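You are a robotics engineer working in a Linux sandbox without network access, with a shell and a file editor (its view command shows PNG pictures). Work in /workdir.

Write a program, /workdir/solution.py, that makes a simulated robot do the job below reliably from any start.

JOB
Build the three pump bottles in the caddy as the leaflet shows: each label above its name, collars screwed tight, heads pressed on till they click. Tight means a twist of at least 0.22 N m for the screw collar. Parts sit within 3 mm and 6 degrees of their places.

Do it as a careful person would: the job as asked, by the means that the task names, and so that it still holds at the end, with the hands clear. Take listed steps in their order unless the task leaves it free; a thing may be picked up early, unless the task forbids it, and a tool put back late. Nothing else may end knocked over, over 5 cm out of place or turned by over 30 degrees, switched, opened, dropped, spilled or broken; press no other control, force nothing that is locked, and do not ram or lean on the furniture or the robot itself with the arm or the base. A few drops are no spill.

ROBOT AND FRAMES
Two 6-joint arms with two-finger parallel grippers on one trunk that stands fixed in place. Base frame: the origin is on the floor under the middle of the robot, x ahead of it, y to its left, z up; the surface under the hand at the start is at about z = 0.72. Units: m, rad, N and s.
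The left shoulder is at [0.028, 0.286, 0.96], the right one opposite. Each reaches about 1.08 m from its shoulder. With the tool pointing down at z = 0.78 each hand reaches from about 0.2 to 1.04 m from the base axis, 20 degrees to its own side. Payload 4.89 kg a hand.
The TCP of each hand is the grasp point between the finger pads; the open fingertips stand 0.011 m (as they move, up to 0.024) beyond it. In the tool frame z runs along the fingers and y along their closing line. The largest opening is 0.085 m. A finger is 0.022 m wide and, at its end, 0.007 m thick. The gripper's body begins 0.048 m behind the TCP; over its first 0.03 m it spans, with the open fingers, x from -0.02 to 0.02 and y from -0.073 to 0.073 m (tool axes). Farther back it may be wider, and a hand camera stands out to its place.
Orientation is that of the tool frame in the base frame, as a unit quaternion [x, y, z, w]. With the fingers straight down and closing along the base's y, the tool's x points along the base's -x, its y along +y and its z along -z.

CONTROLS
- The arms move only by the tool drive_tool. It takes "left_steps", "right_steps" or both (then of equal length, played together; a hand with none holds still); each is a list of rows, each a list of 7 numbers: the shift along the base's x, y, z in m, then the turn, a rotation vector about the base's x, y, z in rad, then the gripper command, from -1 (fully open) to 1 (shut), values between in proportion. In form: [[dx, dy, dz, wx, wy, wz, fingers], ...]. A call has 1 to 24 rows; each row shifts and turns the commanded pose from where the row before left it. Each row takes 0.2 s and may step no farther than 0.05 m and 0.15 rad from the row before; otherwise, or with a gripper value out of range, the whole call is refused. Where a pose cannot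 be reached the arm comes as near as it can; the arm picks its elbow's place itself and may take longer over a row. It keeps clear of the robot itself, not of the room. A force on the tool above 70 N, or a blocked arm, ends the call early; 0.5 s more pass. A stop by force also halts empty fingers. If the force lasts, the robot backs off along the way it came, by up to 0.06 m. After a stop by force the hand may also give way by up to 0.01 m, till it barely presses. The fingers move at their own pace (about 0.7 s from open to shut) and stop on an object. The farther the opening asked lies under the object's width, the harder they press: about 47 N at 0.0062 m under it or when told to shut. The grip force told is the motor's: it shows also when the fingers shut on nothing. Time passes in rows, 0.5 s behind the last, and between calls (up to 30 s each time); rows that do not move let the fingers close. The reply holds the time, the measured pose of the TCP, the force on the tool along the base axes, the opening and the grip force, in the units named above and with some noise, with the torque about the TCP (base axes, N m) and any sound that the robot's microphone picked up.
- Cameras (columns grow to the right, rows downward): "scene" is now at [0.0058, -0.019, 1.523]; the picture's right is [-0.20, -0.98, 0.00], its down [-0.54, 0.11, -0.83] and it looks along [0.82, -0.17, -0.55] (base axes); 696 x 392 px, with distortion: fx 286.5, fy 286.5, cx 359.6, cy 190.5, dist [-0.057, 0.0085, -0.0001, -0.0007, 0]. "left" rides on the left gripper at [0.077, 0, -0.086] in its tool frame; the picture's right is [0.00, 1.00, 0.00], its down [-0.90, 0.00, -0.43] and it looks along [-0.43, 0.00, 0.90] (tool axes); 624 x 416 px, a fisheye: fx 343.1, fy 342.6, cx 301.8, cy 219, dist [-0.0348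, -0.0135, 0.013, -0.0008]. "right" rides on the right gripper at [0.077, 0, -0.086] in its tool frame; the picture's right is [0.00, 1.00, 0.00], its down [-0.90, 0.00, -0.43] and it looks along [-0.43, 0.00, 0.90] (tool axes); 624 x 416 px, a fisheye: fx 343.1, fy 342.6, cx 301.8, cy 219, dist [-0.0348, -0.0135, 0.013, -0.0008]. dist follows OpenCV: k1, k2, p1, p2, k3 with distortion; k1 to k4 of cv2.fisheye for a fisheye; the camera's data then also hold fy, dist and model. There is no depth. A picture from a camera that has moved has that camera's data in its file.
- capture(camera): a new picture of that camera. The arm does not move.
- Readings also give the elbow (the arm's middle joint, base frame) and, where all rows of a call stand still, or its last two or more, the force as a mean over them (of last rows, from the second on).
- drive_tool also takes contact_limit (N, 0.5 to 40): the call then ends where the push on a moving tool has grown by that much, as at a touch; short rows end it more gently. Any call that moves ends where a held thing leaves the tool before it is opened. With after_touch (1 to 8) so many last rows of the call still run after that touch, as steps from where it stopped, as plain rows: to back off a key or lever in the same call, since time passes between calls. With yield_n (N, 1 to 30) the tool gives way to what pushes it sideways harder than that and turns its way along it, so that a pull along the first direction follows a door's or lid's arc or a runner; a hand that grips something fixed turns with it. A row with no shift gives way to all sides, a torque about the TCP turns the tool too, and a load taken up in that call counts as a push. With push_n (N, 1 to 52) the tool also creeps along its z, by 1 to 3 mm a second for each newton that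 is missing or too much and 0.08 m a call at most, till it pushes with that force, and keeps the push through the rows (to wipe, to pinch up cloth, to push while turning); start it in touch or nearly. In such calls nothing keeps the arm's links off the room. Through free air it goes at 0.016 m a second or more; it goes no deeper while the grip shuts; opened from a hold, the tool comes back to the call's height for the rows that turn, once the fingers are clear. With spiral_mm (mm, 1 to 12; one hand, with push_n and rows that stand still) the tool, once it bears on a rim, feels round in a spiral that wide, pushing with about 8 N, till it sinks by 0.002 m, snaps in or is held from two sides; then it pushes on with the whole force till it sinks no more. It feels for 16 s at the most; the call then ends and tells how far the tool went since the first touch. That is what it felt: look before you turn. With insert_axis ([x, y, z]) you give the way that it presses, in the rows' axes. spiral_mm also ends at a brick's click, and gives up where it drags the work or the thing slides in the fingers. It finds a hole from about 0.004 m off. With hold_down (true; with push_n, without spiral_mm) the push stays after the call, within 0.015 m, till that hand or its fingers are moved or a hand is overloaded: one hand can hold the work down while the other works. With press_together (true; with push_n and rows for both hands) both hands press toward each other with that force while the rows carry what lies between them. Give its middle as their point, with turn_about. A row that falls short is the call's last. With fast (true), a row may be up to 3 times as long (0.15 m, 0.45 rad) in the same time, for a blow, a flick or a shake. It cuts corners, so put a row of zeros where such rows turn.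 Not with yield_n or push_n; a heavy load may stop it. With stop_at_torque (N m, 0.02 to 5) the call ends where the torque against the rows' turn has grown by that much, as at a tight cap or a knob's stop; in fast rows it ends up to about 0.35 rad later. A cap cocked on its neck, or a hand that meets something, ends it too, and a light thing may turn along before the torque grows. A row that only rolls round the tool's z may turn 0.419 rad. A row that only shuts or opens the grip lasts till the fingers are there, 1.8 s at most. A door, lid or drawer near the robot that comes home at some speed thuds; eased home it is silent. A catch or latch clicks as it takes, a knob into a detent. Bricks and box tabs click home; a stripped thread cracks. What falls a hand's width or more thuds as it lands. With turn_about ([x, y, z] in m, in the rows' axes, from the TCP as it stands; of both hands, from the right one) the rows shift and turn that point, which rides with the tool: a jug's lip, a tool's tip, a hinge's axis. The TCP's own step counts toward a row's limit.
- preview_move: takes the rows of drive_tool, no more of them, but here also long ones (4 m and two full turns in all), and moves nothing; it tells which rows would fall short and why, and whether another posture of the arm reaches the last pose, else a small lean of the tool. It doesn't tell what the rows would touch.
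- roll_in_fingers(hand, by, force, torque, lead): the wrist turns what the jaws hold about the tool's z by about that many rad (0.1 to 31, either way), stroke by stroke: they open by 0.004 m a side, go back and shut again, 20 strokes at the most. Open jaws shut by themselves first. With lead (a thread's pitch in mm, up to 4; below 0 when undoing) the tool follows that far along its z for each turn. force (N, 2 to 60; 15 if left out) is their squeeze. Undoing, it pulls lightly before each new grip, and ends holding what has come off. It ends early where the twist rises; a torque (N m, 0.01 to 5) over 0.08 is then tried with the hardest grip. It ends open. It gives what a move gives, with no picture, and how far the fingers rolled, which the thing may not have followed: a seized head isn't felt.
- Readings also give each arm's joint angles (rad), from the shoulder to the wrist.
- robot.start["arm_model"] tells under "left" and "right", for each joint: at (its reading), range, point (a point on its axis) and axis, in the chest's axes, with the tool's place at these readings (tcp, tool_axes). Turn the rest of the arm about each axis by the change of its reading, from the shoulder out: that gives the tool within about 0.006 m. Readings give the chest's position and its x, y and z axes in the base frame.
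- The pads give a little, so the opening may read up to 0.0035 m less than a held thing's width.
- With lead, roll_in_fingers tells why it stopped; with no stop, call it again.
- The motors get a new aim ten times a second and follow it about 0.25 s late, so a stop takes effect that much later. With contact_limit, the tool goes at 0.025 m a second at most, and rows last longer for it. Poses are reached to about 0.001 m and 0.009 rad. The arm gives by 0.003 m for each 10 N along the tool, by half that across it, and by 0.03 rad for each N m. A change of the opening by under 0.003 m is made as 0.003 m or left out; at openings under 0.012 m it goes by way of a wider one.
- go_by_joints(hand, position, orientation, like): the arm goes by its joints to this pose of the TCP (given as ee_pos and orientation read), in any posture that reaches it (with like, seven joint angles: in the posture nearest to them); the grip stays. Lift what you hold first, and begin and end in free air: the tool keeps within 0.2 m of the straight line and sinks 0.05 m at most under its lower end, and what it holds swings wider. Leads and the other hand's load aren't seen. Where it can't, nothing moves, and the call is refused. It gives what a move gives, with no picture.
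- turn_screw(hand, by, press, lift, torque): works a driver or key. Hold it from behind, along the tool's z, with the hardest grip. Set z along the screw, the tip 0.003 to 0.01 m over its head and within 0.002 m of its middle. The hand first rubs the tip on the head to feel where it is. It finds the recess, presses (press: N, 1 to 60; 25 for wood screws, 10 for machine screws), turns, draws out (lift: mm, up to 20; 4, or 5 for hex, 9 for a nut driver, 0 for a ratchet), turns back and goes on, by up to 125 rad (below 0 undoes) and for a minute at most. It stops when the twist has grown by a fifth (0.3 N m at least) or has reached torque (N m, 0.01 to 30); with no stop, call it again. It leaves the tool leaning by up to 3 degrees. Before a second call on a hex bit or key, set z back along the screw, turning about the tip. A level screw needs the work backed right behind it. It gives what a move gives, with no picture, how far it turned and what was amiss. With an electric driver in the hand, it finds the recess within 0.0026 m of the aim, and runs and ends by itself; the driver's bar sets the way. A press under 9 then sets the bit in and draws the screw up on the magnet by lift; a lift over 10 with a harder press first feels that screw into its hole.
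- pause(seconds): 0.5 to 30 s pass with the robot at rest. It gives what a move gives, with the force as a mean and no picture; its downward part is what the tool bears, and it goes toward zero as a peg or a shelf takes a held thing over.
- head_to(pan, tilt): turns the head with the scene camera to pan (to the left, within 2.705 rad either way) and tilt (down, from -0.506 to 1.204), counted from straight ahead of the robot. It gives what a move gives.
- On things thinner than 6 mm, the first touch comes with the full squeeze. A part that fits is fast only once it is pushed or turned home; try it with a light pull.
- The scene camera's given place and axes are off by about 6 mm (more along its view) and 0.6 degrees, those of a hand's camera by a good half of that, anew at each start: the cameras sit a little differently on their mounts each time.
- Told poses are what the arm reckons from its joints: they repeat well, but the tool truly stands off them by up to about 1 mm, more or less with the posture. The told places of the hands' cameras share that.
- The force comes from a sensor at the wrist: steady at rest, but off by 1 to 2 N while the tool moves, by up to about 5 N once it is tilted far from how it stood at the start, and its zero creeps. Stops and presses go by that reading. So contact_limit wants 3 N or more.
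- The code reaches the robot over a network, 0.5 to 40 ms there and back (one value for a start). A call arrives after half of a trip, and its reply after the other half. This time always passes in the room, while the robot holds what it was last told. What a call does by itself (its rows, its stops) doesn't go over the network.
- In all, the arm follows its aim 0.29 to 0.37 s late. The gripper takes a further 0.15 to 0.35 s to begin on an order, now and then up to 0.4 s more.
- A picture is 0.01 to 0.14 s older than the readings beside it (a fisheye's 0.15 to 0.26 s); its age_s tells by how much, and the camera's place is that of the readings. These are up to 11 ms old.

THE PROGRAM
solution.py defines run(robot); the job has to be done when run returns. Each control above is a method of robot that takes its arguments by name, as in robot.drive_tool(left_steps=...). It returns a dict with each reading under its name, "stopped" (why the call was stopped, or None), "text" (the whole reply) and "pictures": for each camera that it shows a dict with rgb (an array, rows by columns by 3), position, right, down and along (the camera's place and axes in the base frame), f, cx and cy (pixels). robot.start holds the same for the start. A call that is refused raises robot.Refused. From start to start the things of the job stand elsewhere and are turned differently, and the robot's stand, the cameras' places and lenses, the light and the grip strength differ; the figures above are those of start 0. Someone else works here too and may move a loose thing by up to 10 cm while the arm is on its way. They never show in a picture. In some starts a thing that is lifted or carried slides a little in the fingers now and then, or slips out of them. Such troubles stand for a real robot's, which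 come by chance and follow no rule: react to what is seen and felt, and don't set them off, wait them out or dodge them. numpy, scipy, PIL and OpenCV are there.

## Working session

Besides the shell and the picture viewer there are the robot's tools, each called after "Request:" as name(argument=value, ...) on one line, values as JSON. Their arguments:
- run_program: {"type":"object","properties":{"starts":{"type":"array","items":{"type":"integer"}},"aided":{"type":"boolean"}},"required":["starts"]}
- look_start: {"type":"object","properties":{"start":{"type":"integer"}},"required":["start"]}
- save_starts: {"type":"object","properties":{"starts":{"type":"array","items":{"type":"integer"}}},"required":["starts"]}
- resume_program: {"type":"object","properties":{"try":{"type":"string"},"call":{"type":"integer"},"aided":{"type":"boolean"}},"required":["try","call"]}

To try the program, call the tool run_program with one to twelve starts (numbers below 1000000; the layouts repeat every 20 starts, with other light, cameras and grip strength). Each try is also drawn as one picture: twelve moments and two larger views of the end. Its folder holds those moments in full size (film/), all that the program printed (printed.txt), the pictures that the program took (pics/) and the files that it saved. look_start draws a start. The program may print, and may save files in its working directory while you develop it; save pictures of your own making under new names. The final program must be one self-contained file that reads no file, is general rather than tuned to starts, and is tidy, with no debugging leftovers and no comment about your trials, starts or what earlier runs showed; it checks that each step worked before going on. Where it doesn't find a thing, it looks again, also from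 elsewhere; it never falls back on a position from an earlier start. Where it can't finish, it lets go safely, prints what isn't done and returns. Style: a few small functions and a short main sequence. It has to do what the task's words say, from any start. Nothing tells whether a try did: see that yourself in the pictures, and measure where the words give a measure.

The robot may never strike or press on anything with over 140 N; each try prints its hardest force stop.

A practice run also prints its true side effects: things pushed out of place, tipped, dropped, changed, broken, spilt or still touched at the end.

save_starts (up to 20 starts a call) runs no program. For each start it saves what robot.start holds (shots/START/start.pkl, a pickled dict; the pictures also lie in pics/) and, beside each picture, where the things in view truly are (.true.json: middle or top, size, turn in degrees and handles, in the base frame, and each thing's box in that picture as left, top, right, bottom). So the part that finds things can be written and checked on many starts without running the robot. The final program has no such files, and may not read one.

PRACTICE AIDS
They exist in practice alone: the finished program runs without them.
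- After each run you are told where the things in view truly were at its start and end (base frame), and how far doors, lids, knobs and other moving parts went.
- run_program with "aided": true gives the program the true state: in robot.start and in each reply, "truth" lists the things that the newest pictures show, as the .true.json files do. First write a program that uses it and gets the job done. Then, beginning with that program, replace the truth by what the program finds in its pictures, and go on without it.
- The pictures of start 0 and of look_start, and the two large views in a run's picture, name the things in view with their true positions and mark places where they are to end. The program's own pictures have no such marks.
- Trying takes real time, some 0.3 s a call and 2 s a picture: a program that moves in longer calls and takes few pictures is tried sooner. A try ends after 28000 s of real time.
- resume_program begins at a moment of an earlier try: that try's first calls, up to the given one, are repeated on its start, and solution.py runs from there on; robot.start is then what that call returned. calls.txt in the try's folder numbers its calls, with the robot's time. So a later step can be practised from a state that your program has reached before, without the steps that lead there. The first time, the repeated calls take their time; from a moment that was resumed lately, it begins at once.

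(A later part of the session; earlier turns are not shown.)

View /tmp/m0.png

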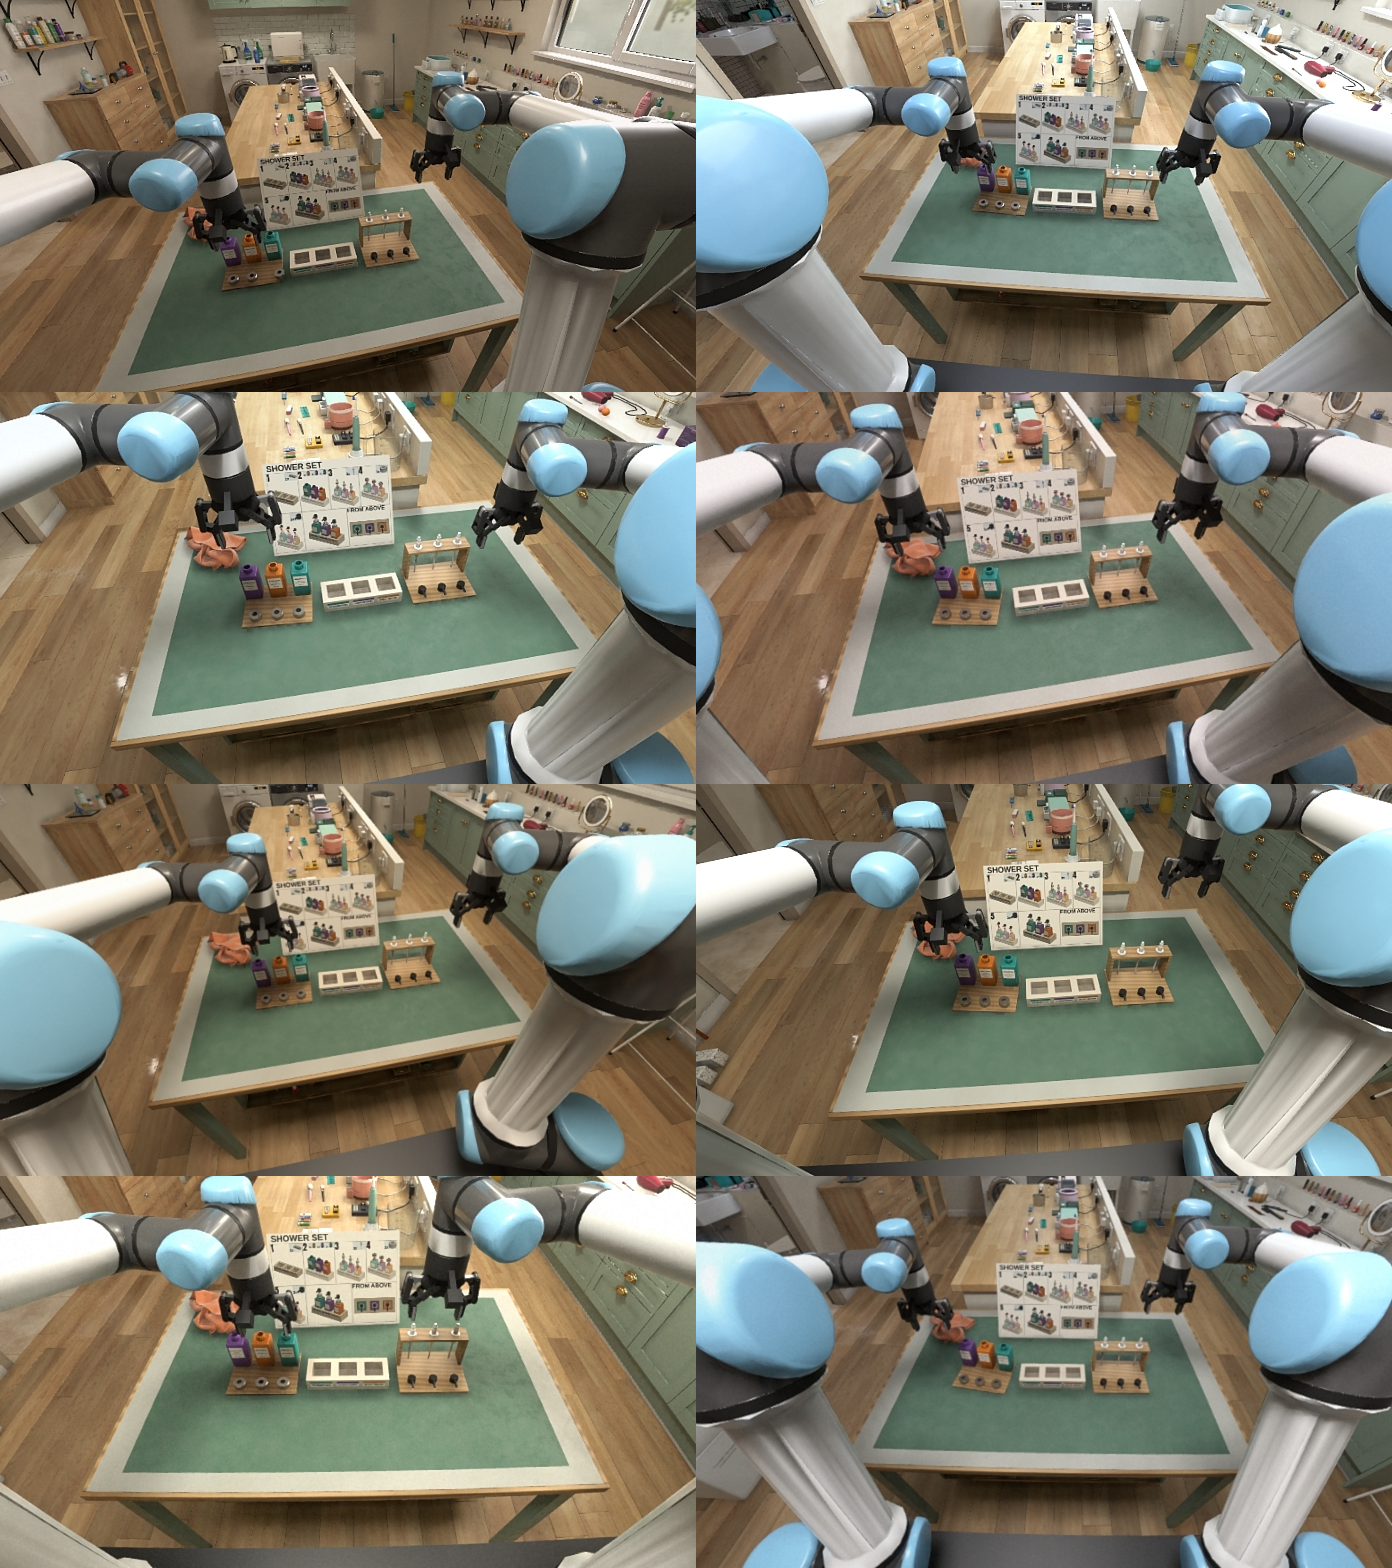

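```bash
cd /workdir; python3 -c "
import json
for s in range(20):
    d={}
    for c in ['scene','left','right']:
      for x in json.load(open(f'shots/{s}/pics/000_{c}.true.json'))['things']:
        d[(x['name'],tuple(x.get('centre',x.get('top',[]))))]=x
    print('start',s)
    names=sorted(set(k[0] for k in d))
    for n in names:
        print('   ',n,[(x.get('centre'),x.get('yaw'),x.get('tilt')) if 'size' in x else x for k,x in sorted(d.items(),key=lambda kv:kv[0][1][1] if kv[0][1] else 0) if k[0]==n])
" | tail -n +56
```

```text
    shower caddy [([0.64, 0.02, 0.742], -90.0, 0)]
start 7
    bottle board [([0.712, 0.273, 0.724], -99.0, 0)]
    dip tube pump [([0.755, -0.288, 0.805], -90.0, 0), ([0.755, -0.226, 0.805], -90.0, 0), ([0.755, -0.164, 0.805], -90.0, 0)]
    pump board [([0.71, -0.226, 0.778], -90.0, 0)]
    pump head [([0.658, -0.288, 0.739], -90.0, 0), ([0.658, -0.226, 0.739], -90.0, 0), ([0.658, -0.164, 0.739], -90.0, 0)]
    refill bottle [([0.745, 0.195, 0.785], -99.0, 0), ([0.756, 0.266, 0.785], -99.0, 0), ([0.768, 0.338, 0.785], -99.0, 0)]
    screw collar [([0.653, 0.22, 0.738], -99.0, 0), ([0.663, 0.281, 0.738], -99.0, 0), ([0.673, 0.343, 0.738], -99.0, 0)]
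    shower caddy [([0.69, 0.02, 0.742], -90.0, 0)]
    small towel [{'name': 'small towel', 'centre': [0.987, 0.485, 0.742], 'corners': [[1.075, 0.613, 0.728], [0.871, 0.421, 0.751], [1.026, 0.381, 0.739], [1.099, 0.581, 0.726]], 'top_z': 0.779, 'own_corners': [[0.957, 0.483, 0.723], [0.871, 0.421, 0.751], [0.918, 0.446, 0.779], [1.075, 0.613, 0.728]], 'lies_open': 0.26, 'box': [600, 243, 658, 337]}]
start 8
    bottle board [([0.76, 0.126, 0.724], -92.0, 0)]
    dip tube pump [([0.805, -0.438, 0.805], -90.0, 0), ([0.805, -0.376, 0.805], -90.0, 0), ([0.805, -0.314, 0.805], -90.0, 0)]
    pump board [([0.76, -0.376, 0.778], -90.0, 0)]
    pump head [([0.708, -0.438, 0.739], -90.0, 0), ([0.708, -0.376, 0.739], -90.0, 0), ([0.708, -0.314, 0.739], -90.0, 0)]
    refill bottle [([0.803, 0.052, 0.785], -92.0, 0), ([0.805, 0.125, 0.785], -92.0, 0), ([0.808, 0.197, 0.785], -92.0, 0)]
    screw collar [([0.709, 0.066, 0.738], -92.0, 0), ([0.711, 0.128, 0.738], -92.0, 0), ([0.712, 0.19, 0.738], -92.0, 0)]
    shower caddy [([0.739, -0.132, 0.742], -90.0, 0)]
start 9
    bottle board [([0.76, 0.116, 0.724], -90.0, 0)]
    dip tube pump [([0.805, -0.438, 0.805], -90.0, 0), ([0.805, -0.376, 0.805], -90.0, 0), ([0.805, -0.314, 0.805], -90.0, 0)]
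    pump board [([0.76, -0.376, 0.778], -90.0, 0)]
    pump head [([0.708, -0.438, 0.739], -90.0, 0), ([0.708, -0.376, 0.739], -90.0, 0), ([0.708, -0.314, 0.739], -90.0, 0)]
    refill bottle [([0.805, 0.043, 0.785], -90.0, 0), ([0.805, 0.116, 0.785], -90.0, 0), ([0.805, 0.189, 0.785], -90.0, 0)]
    screw collar [([0.71, 0.054, 0.738], -90.0, 0), ([0.71, 0.116, 0.738], -90.0, 0), ([0.71, 0.178, 0.738], -90.0, 0)]
    shower caddy [([0.74, -0.13, 0.742], -90.0, 0)]
start 10
    bottle board [([0.699, 0.217, 0.724], -87.0, 0)]
    dip tube pump [([0.755, -0.338, 0.805], -90.0, 0), ([0.755, -0.276, 0.805], -90.0, 0), ([0.755, -0.214, 0.805], -90.0, 0)]
    pump board [([0.71, -0.276, 0.778], -90.0, 0)]
    pump head [([0.658, -0.338, 0.739], -90.0, 0), ([0.658, -0.276, 0.739], -90.0, 0), ([0.658, -0.214, 0.739], -90.0, 0)]
    refill bottle [([0.748, 0.147, 0.785], -87.0, 0), ([0.744, 0.22, 0.785], -87.0, 0), ([0.74, 0.292, 0.785], -87.0, 0)]
    screw collar [([0.653, 0.153, 0.738], -87.0, 0), ([0.649, 0.215, 0.738], -87.0, 0), ([0.646, 0.276, 0.738], -87.0, 0)]
    shower caddy [([0.687, -0.026, 0.742], -91.0, 0)]
start 11
    bottle board [([0.698, 0.162, 0.724], -97.0, 0)]
    dip tube pump [([0.755, -0.388, 0.805], -90.0, 0), ([0.755, -0.326, 0.805], -90.0, 0), ([0.755, -0.264, 0.805], -90.0, 0)]
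    pump board [([0.71, -0.326, 0.778], -90.0, 0)]
    pump head [([0.658, -0.388, 0.739], -90.0, 0), ([0.658, -0.326, 0.739], -90.0, 0), ([0.658, -0.264, 0.739], -90.0, 0)]
    refill bottle [([0.733, 0.084, 0.785], -97.0, 0), ([0.742, 0.156, 0.785], -97.0, 0), ([0.751, 0.228, 0.785], -97.0, 0)]
    screw collar [([0.64, 0.106, 0.738], -97.0, 0), ([0.648, 0.168, 0.738], -97.0, 0), ([0.656, 0.229, 0.738], -97.0, 0)]
    shower caddy [([0.69, -0.08, 0.742], -90.0, 0)]
start 12
    bottle board [([0.775, 0.325, 0.724], -104.0, 0)]
    dip tube pump [([0.805, -0.238, 0.805], -90.0, 0), ([0.805, -0.176, 0.805], -90.0, 0), ([0.805, -0.114, 0.805], -90.0, 0)]
    pump board [([0.76, -0.176, 0.778], -90.0, 0)]
    pump head [([0.708, -0.238, 0.739], -90.0, 0), ([0.708, -0.176, 0.739], -90.0, 0), ([0.708, -0.114, 0.739], -90.0, 0)]
    refill bottle [([0.801, 0.244, 0.785], -104.0, 0), ([0.819, 0.314, 0.785], -104.0, 0), ([0.837, 0.384, 0.785], -104.0, 0)]
    screw collar [([0.712, 0.277, 0.738], -104.0, 0), ([0.727, 0.337, 0.738], -104.0, 0), ([0.742, 0.398, 0.738], -104.0, 0)]
    shower caddy [([0.74, 0.07, 0.742], -90.0, 0)]
start 13
    bottle board [([0.76, 0.166, 0.724], -90.0, 0)]
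    dip tube pump [([0.805, -0.388, 0.805], -90.0, 0), ([0.805, -0.326, 0.805], -90.0, 0), ([0.805, -0.264, 0.805], -90.0, 0)]
    pump board [([0.76, -0.326, 0.778], -90.0, 0)]
    pump head [([0.708, -0.388, 0.739], -90.0, 0), ([0.708, -0.326, 0.739], -90.0, 0), ([0.708, -0.264, 0.739], -90.0, 0)]
    refill bottle [([0.805, 0.093, 0.785], -90.0, 0), ([0.805, 0.166, 0.785], -90.0, 0), ([0.805, 0.239, 0.785], -90.0, 0)]
    screw collar [([0.71, 0.104, 0.738], -90.0, 0), ([0.71, 0.166, 0.738], -90.0, 0), ([0.71, 0.228, 0.738], -90.0, 0)]
    shower caddy [([0.74, -0.08, 0.742], -90.0, 0)]
start 14
    bottle board [([0.76, 0.216, 0.724], -90.0, 0)]
    dip tube pump [([0.805, -0.338, 0.805], -90.0, 0), ([0.805, -0.276, 0.805], -90.0, 0), ([0.805, -0.214, 0.805], -90.0, 0)]
    pump board [([0.76, -0.276, 0.778], -90.0, 0)]
    pump head [([0.708, -0.338, 0.739], -90.0, 0), ([0.708, -0.276, 0.739], -90.0, 0), ([0.708, -0.214, 0.739], -90.0, 0)]
    refill bottle [([0.805, 0.143, 0.785], -90.0, 0), ([0.805, 0.216, 0.785], -90.0, 0), ([0.805, 0.289, 0.785], -90.0, 0)]
    screw collar [([0.71, 0.154, 0.738], -90.0, 0), ([0.71, 0.216, 0.738], -90.0, 0), ([0.71, 0.278, 0.738], -90.0, 0)]
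    shower caddy [([0.734, -0.03, 0.742], -92.0, 0)]
start 15
    bottle board [([0.751, 0.276, 0.724], -89.0, 0)]
    dip tube pump [([0.805, -0.288, 0.805], -90.0, 0), ([0.805, -0.226, 0.805], -90.0, 0), ([0.805, -0.164, 0.805], -90.0, 0)]
    pump board [([0.76, -0.226, 0.778], -90.0, 0)]
    pump head [([0.708, -0.288, 0.739], -90.0, 0), ([0.708, -0.226, 0.739], -90.0, 0), ([0.708, -0.164, 0.739], -90.0, 0)]
    refill bottle [([0.797, 0.204, 0.785], -89.0, 0), ([0.796, 0.276, 0.785], -89.0, 0), ([0.795, 0.349, 0.785], -89.0, 0)]
    screw collar [([0.702, 0.213, 0.738], -89.0, 0), ([0.701, 0.275, 0.738], -89.0, 0), ([0.7, 0.337, 0.738], -89.0, 0)]
    shower caddy [([0.74, 0.02, 0.742], -90.0, 0)]
start 16
    bottle board [([0.76, 0.216, 0.724], -90.0, 0)]
    dip tube pump [([0.805, -0.338, 0.805], -90.0, 0), ([0.805, -0.276, 0.805], -90.0, 0), ([0.805, -0.214, 0.805], -90.0, 0)]
    pump board [([0.76, -0.276, 0.778], -90.0, 0)]
    pump head [([0.708, -0.338, 0.739], -90.0, 0), ([0.708, -0.276, 0.739], -90.0, 0), ([0.708, -0.214, 0.739], -90.0, 0)]
    refill bottle [([0.805, 0.143, 0.785], -90.0, 0), ([0.805, 0.216, 0.785], -90.0, 0), ([0.805, 0.289, 0.785], -90.0, 0)]
    screw collar [([0.685, 0.12, 0.735], -117.0, 25), ([0.71, 0.216, 0.738], -90.0, 0), ([0.71, 0.278, 0.738], -90.0, 0)]
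    shower caddy [([0.74, -0.03, 0.742], -90.0, 0)]
start 17
    bottle board [([0.746, 0.23, 0.724], -95.0, 0)]
    dip tube pump [([0.805, -0.338, 0.805], -90.0, 0), ([0.805, -0.276, 0.805], -90.0, 0), ([0.805, -0.214, 0.805], -90.0, 0)]
    pump board [([0.76, -0.276, 0.778], -90.0, 0)]
    pump head [([0.708, -0.338, 0.739], -90.0, 0), ([0.708, -0.276, 0.739], -90.0, 0), ([0.708, -0.214, 0.739], -90.0, 0)]
    refill bottle [([0.784, 0.154, 0.785], -95.0, 0), ([0.791, 0.226, 0.785], -95.0, 0), ([0.797, 0.299, 0.785], -95.0, 0)]
    screw collar [([0.691, 0.173, 0.738], -95.0, 0), ([0.696, 0.234, 0.738], -95.0, 0), ([0.701, 0.296, 0.738], -95.0, 0)]
    shower caddy [([0.74, -0.03, 0.742], -90.0, 0)]
start 18
    bottle board [([0.755, 0.22, 0.724], -89.0, 0)]
    dip tube pump [([0.805, -0.338, 0.805], -90.0, 0), ([0.805, -0.276, 0.805], -90.0, 0), ([0.805, -0.214, 0.805], -90.0, 0)]
    pump board [([0.76, -0.276, 0.778], -90.0, 0)]
    pump head [([0.708, -0.338, 0.739], -90.0, 0), ([0.708, -0.276, 0.739], -90.0, 0), ([0.708, -0.214, 0.739], -90.0, 0)]
    refill bottle [([0.802, 0.148, 0.785], -89.0, 0), ([0.8, 0.221, 0.785], -89.0, 0), ([0.799, 0.293, 0.785], -89.0, 0)]
    screw collar [([0.707, 0.157, 0.738], -89.0, 0), ([0.705, 0.219, 0.738], -89.0, 0), ([0.704, 0.281, 0.738], -89.0, 0)]
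    shower caddy [([0.74, -0.03, 0.742], -90.0, 0)]
start 19
    bottle board [([0.747, 0.272, 0.724], -94.0, 0)]
    dip tube pump [([0.805, -0.288, 0.805], -90.0, 0), ([0.805, -0.226, 0.805], -90.0, 0), ([0.805, -0.164, 0.805], -90.0, 0)]
    pump board [([0.76, -0.226, 0.778], -90.0, 0)]
    pump head [([0.708, -0.288, 0.739], -90.0, 0), ([0.708, -0.226, 0.739], -90.0, 0), ([0.708, -0.164, 0.739], -90.0, 0)]
    refill bottle [([0.787, 0.197, 0.785], -94.0, 0), ([0.792, 0.269, 0.785], -94.0, 0), ([0.797, 0.342, 0.785], -94.0, 0)]
    screw collar [([0.69, 0.181, 0.738], 96.0, 0), ([0.697, 0.276, 0.738], -94.0, 0), ([0.702, 0.338, 0.738], -94.0, 0)]
    shower caddy [([0.74, 0.02, 0.742], -90.0, 0)]
```

View /tmp/m1.png

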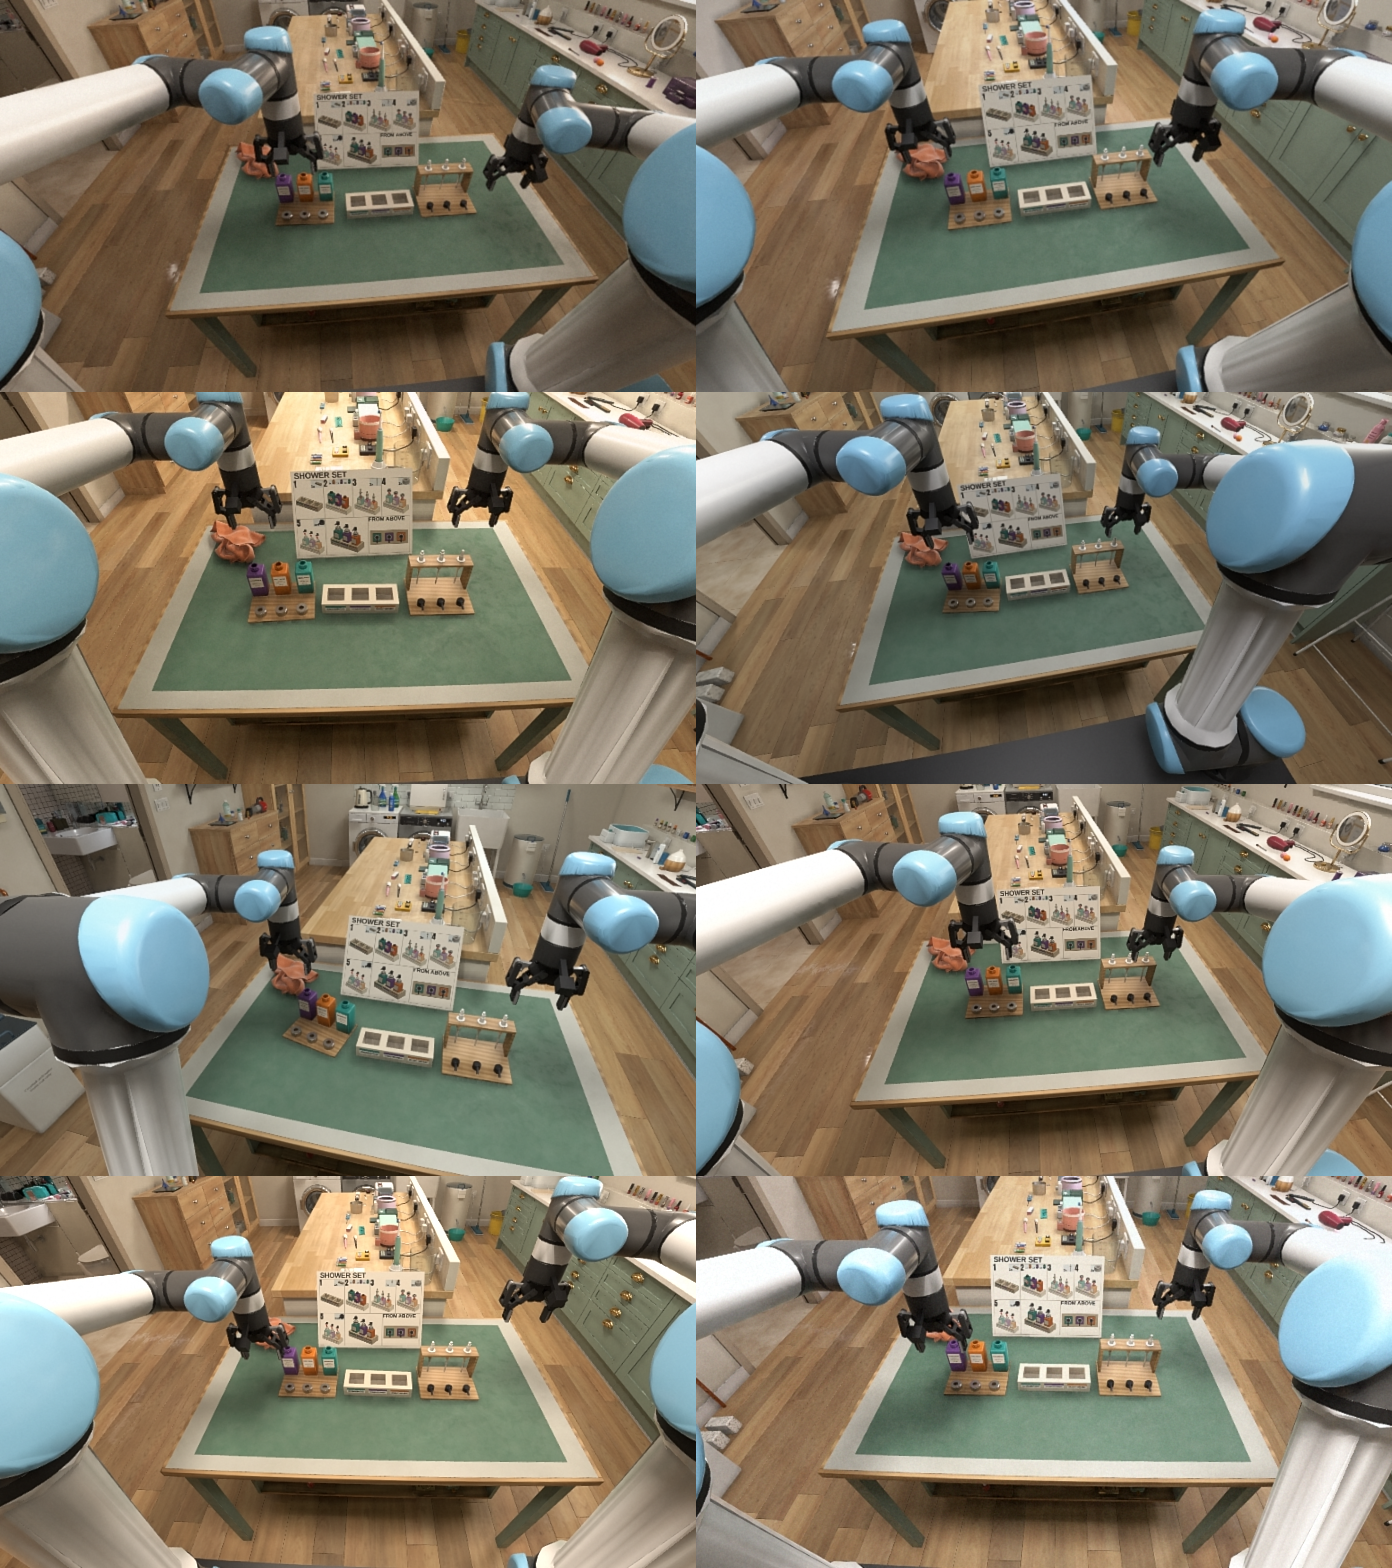

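View /workdir/runs/002_start1/pics/000_scene.png

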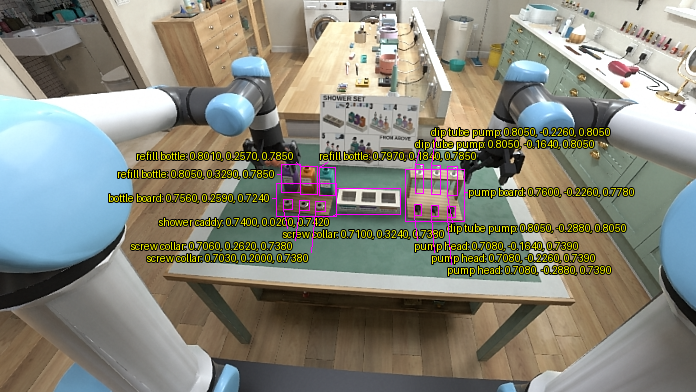

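```bash
mkdir -p /workdir/dev; cd /workdir; cat > dev/base.py <<'EOF'
import numpy as np, cv2, pickle
from scipy.spatial.transform import Rotation as Rot

DOWN = np.array([[-1., 0, 0], [0, 1, 0], [0, 0, -1]])
def Rz(a): return Rot.from_rotvec([0, 0, a]).as_matrix()
def Ry(a): return Rot.from_rotvec([0, a, 0]).as_matrix()
def Rx(a): return Rot.from_rotvec([a, 0, 0]).as_matrix()

class Bot:
    def __init__(s, robot):
        s.r = robot; s.last = robot.start; s.g = {'left': -1., 'right': -1.}
        for h in s.g:
            if s.last[h+'_gripper_force'] > 5: s.g[h] = 1.
        s.n = 0
    def pos(s, h): return np.array(s.last[h + '_ee_pos'])
    def R(s, h): return Rot.from_quat(s.last[h + '_orientation']).as_matrix()
    def drive(s, h, rows, **kw):
        s.last = s.r.drive_tool(**{h + '_steps': [list(map(float, r)) for r in rows]}, **kw)
        return s.last
    def move(s, h, p=None, R=None, g=None, step=0.04, **kw):
        if g is not None: s.g[h] = g
        d = np.zeros(3) if p is None else np.array(p) - s.pos(h)
        w = np.zeros(3) if R is None else Rot.from_matrix(R @ s.R(h).T).as_rotvec()
        n = max(1, int(np.ceil(max(np.linalg.norm(d) / step, np.linalg.norm(w) / 0.14))))
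        rows = [[*(d / n), *(w / n), s.g[h]]] * n
        while rows:
            o = s.drive(h, rows[:24], **kw); rows = rows[24:]
            if o['stopped']: print('STOP', o['stopped']); break
        return o
    def snap(s, cam, name):
        o = s.r.capture(camera=cam)
        p = o['pictures'][cam]
        pickle.dump(dict(pic=p, last={k: v for k, v in s.last.items() if k != 'pictures'}, truth=o.get('truth')), open(name + '.pkl', 'wb'))
        cv2.imwrite(name + '.png', p['rgb'][..., ::-1])
        return p
    def cam_to(s, h, c, R):
        return s.move(h, np.array(c) - R @ np.array([0.077, 0, -0.086]), R)
EOF
cat dev/base.py > solution.py; cat >> solution.py <<'EOF'

def run(robot):
    b = Bot(robot)
    print(robot.start.get('truth'))
    o = b.move('left', [0.55, 0.35, 1.05], DOWN)
    print(o['text']); print(o.keys(), o['pictures'].keys())
    cx, cy = 0.74, -0.03
    R = Ry(-0.6) @ DOWN
    b.cam_to('right', [0.70, cy, 1.05], R); print(b.last['text']); b.snap('right', 'leaf0')
    R = Ry(-0.75) @ DOWN
    b.cam_to('right', [0.78, cy+0.08, 1.0], R); print(b.last['text']); b.snap('right', 'leaf1')
    b.cam_to('right', [0.78, cy-0.08, 1.0], R); b.snap('right', 'leaf2')
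    b.cam_to('right', [0.78, cy-0.08, 0.9], R); b.snap('right', 'leaf3')
    b.cam_to('right', [0.78, cy+0.08, 0.9], R); b.snap('right', 'leaf4')
    b.cam_to('right', [0.55, cy, 0.95], Ry(-0.3) @ DOWN); b.snap('right', 'caddy0')
    b.cam_to('right', [0.56, cy, 0.86], Ry(-0.5) @ DOWN); b.snap('right', 'caddy1')
    b.cam_to('right', [0.55, -0.276, 0.9], Ry(-0.5) @ DOWN); b.snap('right', 'pumps0')
    b.cam_to('right', [0.62, -0.276, 1.0], DOWN); b.snap('right', 'pumps1')
    b.cam_to('left', [0.57, 0.216, 0.9], Ry(-0.5) @ DOWN); b.snap('left', 'bot0')
    b.cam_to('left', [0.64, 0.216, 1.0], DOWN); b.snap('left', 'bot1')
    b.snap('scene', 'scene')
EOF
```

```text
(no output)
```

Request:
run_program(starts=[0], aided=true)

```text
start 0: the program ran to its end; ended at 26 s after 24 calls; force stops 0; side effects: none; picture: runs/003_start0/film.png
truly, at the start (base frame, m): shower caddy middle [0.74, -0.03, 0.742], turned -90.0 degrees; refill bottle middle [0.805, 0.143, 0.785], turned -90.0 degrees; dip tube pump middle [0.805, -0.214, 0.805], turned -90.0 degrees; refill bottle middle [0.805, 0.289, 0.785], turned -90.0 degrees; dip tube pump middle [0.805, -0.276, 0.805], turned -90.0 degrees; refill bottle middle [0.805, 0.216, 0.785], turned -90.0 degrees; dip tube pump middle [0.805, -0.338, 0.805], turned -90.0 degrees; screw collar middle [0.71, 0.278, 0.738], turned -90.0 degrees; pump head middle [0.708, -0.214, 0.739], turned -90.0 degrees; screw collar middle [0.71, 0.216, 0.738], turned -90.0 degrees; pump head middle [0.708, -0.276, 0.739], turned -90.0 degrees; screw collar middle [0.706, 0.124, 0.738], turned -14.0 degrees; pump head middle [0.708, -0.338, 0.739], turned -90.0 degrees; pump board middle [0.76, -0.276, 0.778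], turned -90.0 degrees; bottle board middle [0.76, 0.216, 0.724], turned -90.0 degrees
truly, at the end (base frame, m): shower caddy middle [0.74, -0.03, 0.742], turned -90.0 degrees; refill bottle middle [0.805, 0.143, 0.785], turned -90.0 degrees; dip tube pump middle [0.805, -0.214, 0.805], turned -90.0 degrees; refill bottle middle [0.805, 0.289, 0.785], turned -90.0 degrees; dip tube pump middle [0.805, -0.276, 0.805], turned -90.0 degrees; refill bottle middle [0.805, 0.216, 0.785], turned -90.0 degrees; dip tube pump middle [0.805, -0.338, 0.805], turned -90.0 degrees; screw collar middle [0.71, 0.278, 0.738], turned -90.0 degrees; pump head middle [0.708, -0.214, 0.739], turned -90.0 degrees; screw collar middle [0.71, 0.216, 0.738], turned -90.0 degrees; pump head middle [0.708, -0.276, 0.739], turned -90.0 degrees; screw collar middle [0.706, 0.124, 0.738], turned -14.0 degrees; pump head middle [0.708, -0.338, 0.739], turned -90.0 degrees; pump board middle [0.76, -0.276, 0.778], turned -90.0 degrees; bottle board middle [0.76, 0.216, 0.724], turned -90.0 degrees; small towel middle [1.037, 0.435, 0.742], its own corners [[1.007, 0.433, 0.723], [0.921, 0.371, 0.751], [0.968, 0.396, 0.779], [1.125, 0.563, 0.728]], 26% lying open
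1, 0.0]
right_ft_force: [-0.4, 0.3, -0.2]
right_moment: [-0.04, -0.05, 0.01]
right_opening: 0.0851
right_gripper_force: 0.1
right_joint angles: [-0.152, 0.29, 0.0, 1.412, 1.702, 1.573, -0.152]
right_elbow: [0.181, -0.431, 1.3669]
left joints allow a turn about the tool's z of: [2.793, -3.142]
chest position: [0.0001, 0.0001, 0.96]
chest axes: [[1.0, 0.0001, 0.0], [-0.0001, 1.0, 0.0], [0.0, 0.0, 1.0]]
head pan, tilt: [-0.204, 0.585]
dict_keys(['stopped', 'text', 'time', 'left_ee_pos', 'left_orientation', 'left_ft_force', 'left_moment', 'left_opening', 'left_gripper_force', 'left_joint angles', 'left_elbow', 'right_ee_pos', 'right_orientation', 'right_ft_force', 'right_moment', 'right_opening', 'right_gripper_force', 'right_joint angles', 'right_elbow', "left joints allow a turn about the tool's z of", 'chest position', 'chest axes', 'head pan, tilt', 'truth', 'pictures']) dict_keys([])
time: 5.3
left_ee_pos: [0.55, 0.35, 1.0501]
left_orientation: [0.0, 1.0, 0.0, 0.0]
left_ft_force: [0.3, -0.2, -0.5]
left_moment: [0.02, 0.03, 0.01]
left_opening: 0.0851
left_gripper_force: 0.0
left_joint angles: [-0.133, -0.01, 0.0, 1.82, 1.81, 1.571, -0.133]
left_elbow: [0.0571, 0.412, 1.385]
right_ee_pos: [0.8125, -0.0309, 1.0224]
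right_orientation: [-0.002, 0.955, -0.001, 0.297]
right_ft_force: [0.1, -0.1, -0.9]
right_moment: [-0.01, -0.11, 0.05]
right_opening: 0.0851
right_gripper_force: 0.1
right_joint angles: [0.379, 0.66, 0.0, 1.241, 2.47, 1.782, 0.314]
right_elbow: [0.3, -0.317, 1.2961]
right joints allow a turn about the tool's z of: [2.618, -3.316]
chest position: [0.0001, 0.0001, 0.96]
chest axes: [[1.0, 0.0, 0.0], [0.0, 1.0, 0.0], [0.0, 0.0, 1.0]]
head pan, tilt: [-0.204, 0.585]
time: 7.8
left_ee_pos: [0.55, 0.35, 1.0502]
left_orientation: [0.0, 1.0, 0.0, 0.0]
left_ft_force: [0.6, 0.0, -0.1]
left_moment: [-0.01, 0.07, 0.01]
left_opening: 0.0851
left_gripper_force: 0.0
left_joint angles: [-0.133, -0.01, 0.0, 1.82, 1.81, 1.571, -0.133]
left_elbow: [0.056, 0.4121, 1.3849]
right_ee_pos: [0.8946, 0.0513, 0.9897]
right_orientation: [0.0, 0.931, 0.001, 0.364]
right_ft_force: [0.2, -0.4, -1.7]
right_moment: [0.02, -0.18, 0.08]
right_opening: 0.0851
right_gripper_force: 0.1
right_joint angles: [0.449, 0.972, 0.0, 0.845, 2.513, 1.868, 0.34]
right_elbow: [0.374, -0.262, 1.1989]
right joints allow a turn about the tool's z of: [2.618, -3.316]
chest position: [0.0001, 0.0001, 0.96]
chest axes: [[1.0, 0.0, 0.0], [0.0, 1.0, 0.0], [0.0, 0.0, 1.0]]
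head pan, tilt: [-0.204, 0.585]
```

```bash
cd /workdir; ls -R runs/003_start0 | head -80; cat runs/003_start0/calls.txt; head -c 3000 runs/003_start0/printed.txt
```

```text
runs/003_start0:
bot0.pkl
bot0.png
bot1.pkl
bot1.png
caddy0.pkl
caddy0.png
caddy1.pkl
caddy1.png
calls.txt
film
film.png
leaf0.pkl
leaf0.png
leaf1.pkl
leaf1.png
leaf2.pkl
leaf2.png
leaf3.pkl
leaf3.png
leaf4.pkl
leaf4.png
pics
printed.txt
pumps0.pkl
pumps0.png
pumps1.pkl
pumps1.png
scene.pkl
scene.png
solution.py

runs/003_start0/film:
00_0s.png
01_5s.png
02_5s.png
03_10s.png
04_10s.png
05_17s.png
06_17s.png
07_24s.png
08_24s.png
09_26s.png
10_26s.png
11_26s.png

runs/003_start0/pics:
000_left.json
000_left.png
000_right.json
000_right.png
000_scene.json
000_scene.png
004_right.json
004_right.png
006_right.json
006_right.png
009_right.json
009_right.png
011_right.json
011_right.png
013_right.json
013_right.png
016_right.json
016_right.png
018_right.json
018_right.png
020_right.json
020_right.png
022_right.json
022_right.png
025_left.json
025_left.png
027_left.json
027_left.png
028_scene.json
028_scene.png
1 1.7 s drive_tool
2 5.3 s drive_tool
3 5.3 s capture
4 7.8 s drive_tool
5 7.8 s capture
6 10.4 s drive_tool
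7 10.5 s capture
8 11.8 s drive_tool
9 11.8 s capture
10 14.2 s drive_tool
11 14.2 s capture
12 17.3 s drive_tool
13 17.3 s capture
14 18.4 s drive_tool
15 18.4 s capture
16 20.5 s drive_tool
17 20.5 s capture
18 22.0 s drive_tool
19 22.1 s capture
20 24.2 s drive_tool
21 24.2 s capture
22 25.7 s drive_tool
23 25.7 s capture
24 25.7 s capture
[{'name': 'shower caddy', 'centre': [0.74, -0.03, 0.742], 'size': [0.232, 0.084, 0.045], 'yaw': -90.0, 'tilt': 0, 'foot_top_z': [0.72, 0.765]}, {'name': 'refill bottle', 'centre': [0.805, 0.143, 0.785], 'size': [0.05, 0.05, 0.113], 'yaw': -90.0, 'tilt': 0, 'foot_top_z': [0.729, 0.842]}, {'name': 'dip tube pump', 'centre': [0.805, -0.214, 0.805], 'size': [0.026, 0.026, 0.14], 'yaw': -90.0, 'tilt': 0, 'foot_top_z': [0.735, 0.875]}, {'name': 'refill bottle', 'centre': [0.805, 0.289, 0.785], 'size': [0.05, 0.05, 0.113], 'yaw': -90.0, 'tilt': 0, 'foot_top_z': [0.729, 0.842]}, {'name': 'dip tube pump', 'centre': [0.805, -0.276, 0.805], 'size': [0.026, 0.026, 0.14], 'yaw': -90.0, 'tilt': 0, 'foot_top_z': [0.735, 0.875]}, {'name': 'refill bottle', 'centre': [0.805, 0.216, 0.785], 'size': [0.05, 0.05, 0.113], 'yaw': -90.0, 'tilt': 0, 'foot_top_z': [0.729, 0.842]}, {'name': 'dip tube pump', 'centre': [0.805, -0.338, 0.805], 'size': [0.026, 0.026, 0.14], 'yaw': -90.0, 'tilt': 0, 'foot_top_z': [0.735, 0.875]}, {'name': 'screw collar', 'centre': [0.71, 0.278, 0.738], 'size': [0.035, 0.035, 0.018], 'yaw': -90.0, 'tilt': 0, 'foot_top_z': [0.729, 0.747]}, {'name': 'pump head', 'centre': [0.708, -0.214, 0.739], 'size': [0.024, 0.048, 0.019], 'yaw': -90.0, 'tilt': 0, 'foot_top_z': [0.729, 0.748]}, {'name': 'screw collar', 'centre': [0.71, 0.216, 0.738], 'size': [0.035, 0.035, 0.018], 'yaw': -90.0, 'tilt': 0, 'foot_top_z': [0.729, 0.747]}, {'name': 'pump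 head', 'centre': [0.708, -0.276, 0.739], 'size': [0.024, 0.048, 0.019], 'yaw': -90.0, 'tilt': 0, 'foot_top_z': [0.729, 0.748]}, {'name': 'screw collar', 'centre': [0.706, 0.124, 0.738], 'size': [0.035, 0.035, 0.018], 'yaw': -14.0, 'tilt': 0, 'foot_top_z': [0.729, 0.747]}, {'name': 'pump head', 'centre': [0.708, -0.338, 0.739], 'size': [0.024, 0.048, 0.019], 'yaw': -90.0, 'tilt': 0, 'foot_top_z': [0.729, 0.748]}, {'name': 'pump board', 'centre': [0.76, -0.276, 0.778], 'size': [0.2, 0.16, 0.117], 'yaw': -90.0, 'tilt': 0, 'foot_top_z': [0.72, 0.837]}, {'name': 'bottle board', 'centre': [0.76, 0.216, 0.724], 'size': [0.2, 0.16, 0.009], 'yaw': -90.0, 'tilt': 0, 'foot_top_z': [0.72, 0.729]}]
time: 1.7
left_ee_pos: [0.55, 0.3508, 1.0503]
left_orientation: [0.0, 1.0, -0.002, 0.001]
left_ft_force: [0.1, -0.3, -0.6]
left_moment: [0.05, 0.02, 0.01]
left_opening: 0.0851
left_gripper_force: 0.1
left_joint angles: [-0.136, -0.012, 0.0, 1.822, 1.81, 1.567, -0.136]
left_elbow: [0.0559, 0.412, 1.385]
right_ee_pos: [0.6834, -0.3797, 1.0746]
right_orientation: [0.0, 1.0, -0.001, 0.0]
right_ft_force: [-0.4, 0.3, -0.2]
right_moment: [-0.04, -0.05, 0.01]
right_opening: 0.0851
right_gripper_force: 0.1
right_joint angles: [-0.152, 0.29, 0.0, 1.412, 1.702, 1.573, -0.152]
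right_elbow: [0.181, -0.431, 1.3669]
left joints allow a turn about the tool's z of: [2.793, -3.142]
chest position: [0.0001, 0.0001, 0.96]
chest axes: [[1.0, 0.0001, 0.0], [-0.0001, 1.0, 0.0], [0.0, 0.0, 1.0]]
head pan, tilt: [-0.204, 0.585]
dict_keys(['stopped', 'text', 
```

View /workdir/runs/003_start0/film.png

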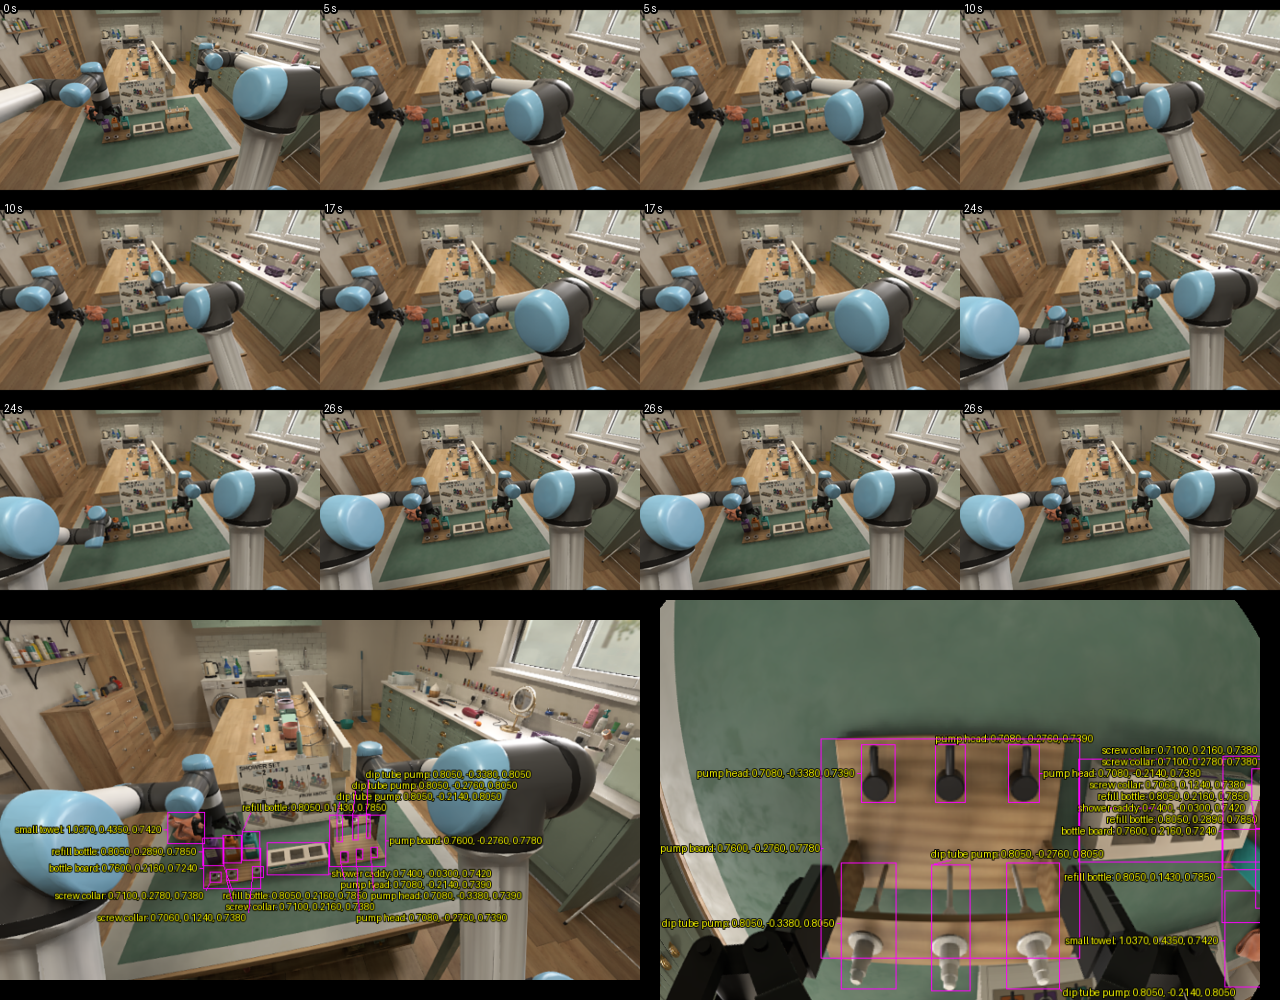

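```bash
cd /workdir; cat > dev/mont.py <<'EOF'
import sys, cv2, numpy as np
# usage: mont.py out scale cols rot files...
out, sc, cols, rot = sys.argv[1], float(sys.argv[2]), int(sys.argv[3]), int(sys.argv[4])
ims = []
for f in sys.argv[5:]:
    im = cv2.imread(f)
    if rot: im = im[::-1, ::-1]
    im = cv2.resize(im, None, fx=sc, fy=sc, interpolation=cv2.INTER_CUBIC)
    cv2.putText(im, f.split('/')[-1], (5, 15), 0, 0.5, (0, 255, 255), 1)
    ims.append(im)
H = max(i.shape[0] for i in ims); W = max(i.shape[1] for i in ims)
M = np.zeros((H * ((len(ims) + cols - 1) // cols), W * cols, 3), np.uint8)
for k, i in enumerate(ims): M[k // cols * H:k // cols * H + i.shape[0], k % cols * W:k % cols * W + i.shape[1]] = i
cv2.imwrite(out, M)
EOF
cd runs/003_start0; python3 ../../dev/mont.py /tmp/a.png 1.5 2 1 leaf0.png leaf1.png leaf2.png leaf3.png leaf4.png caddy0.png;  python3 ../../dev/mont.py /tmp/b.png 1.5 2 1 caddy1.png pumps0.png pumps1.png bot0.png bot1.png
```

```text
(no output)
```

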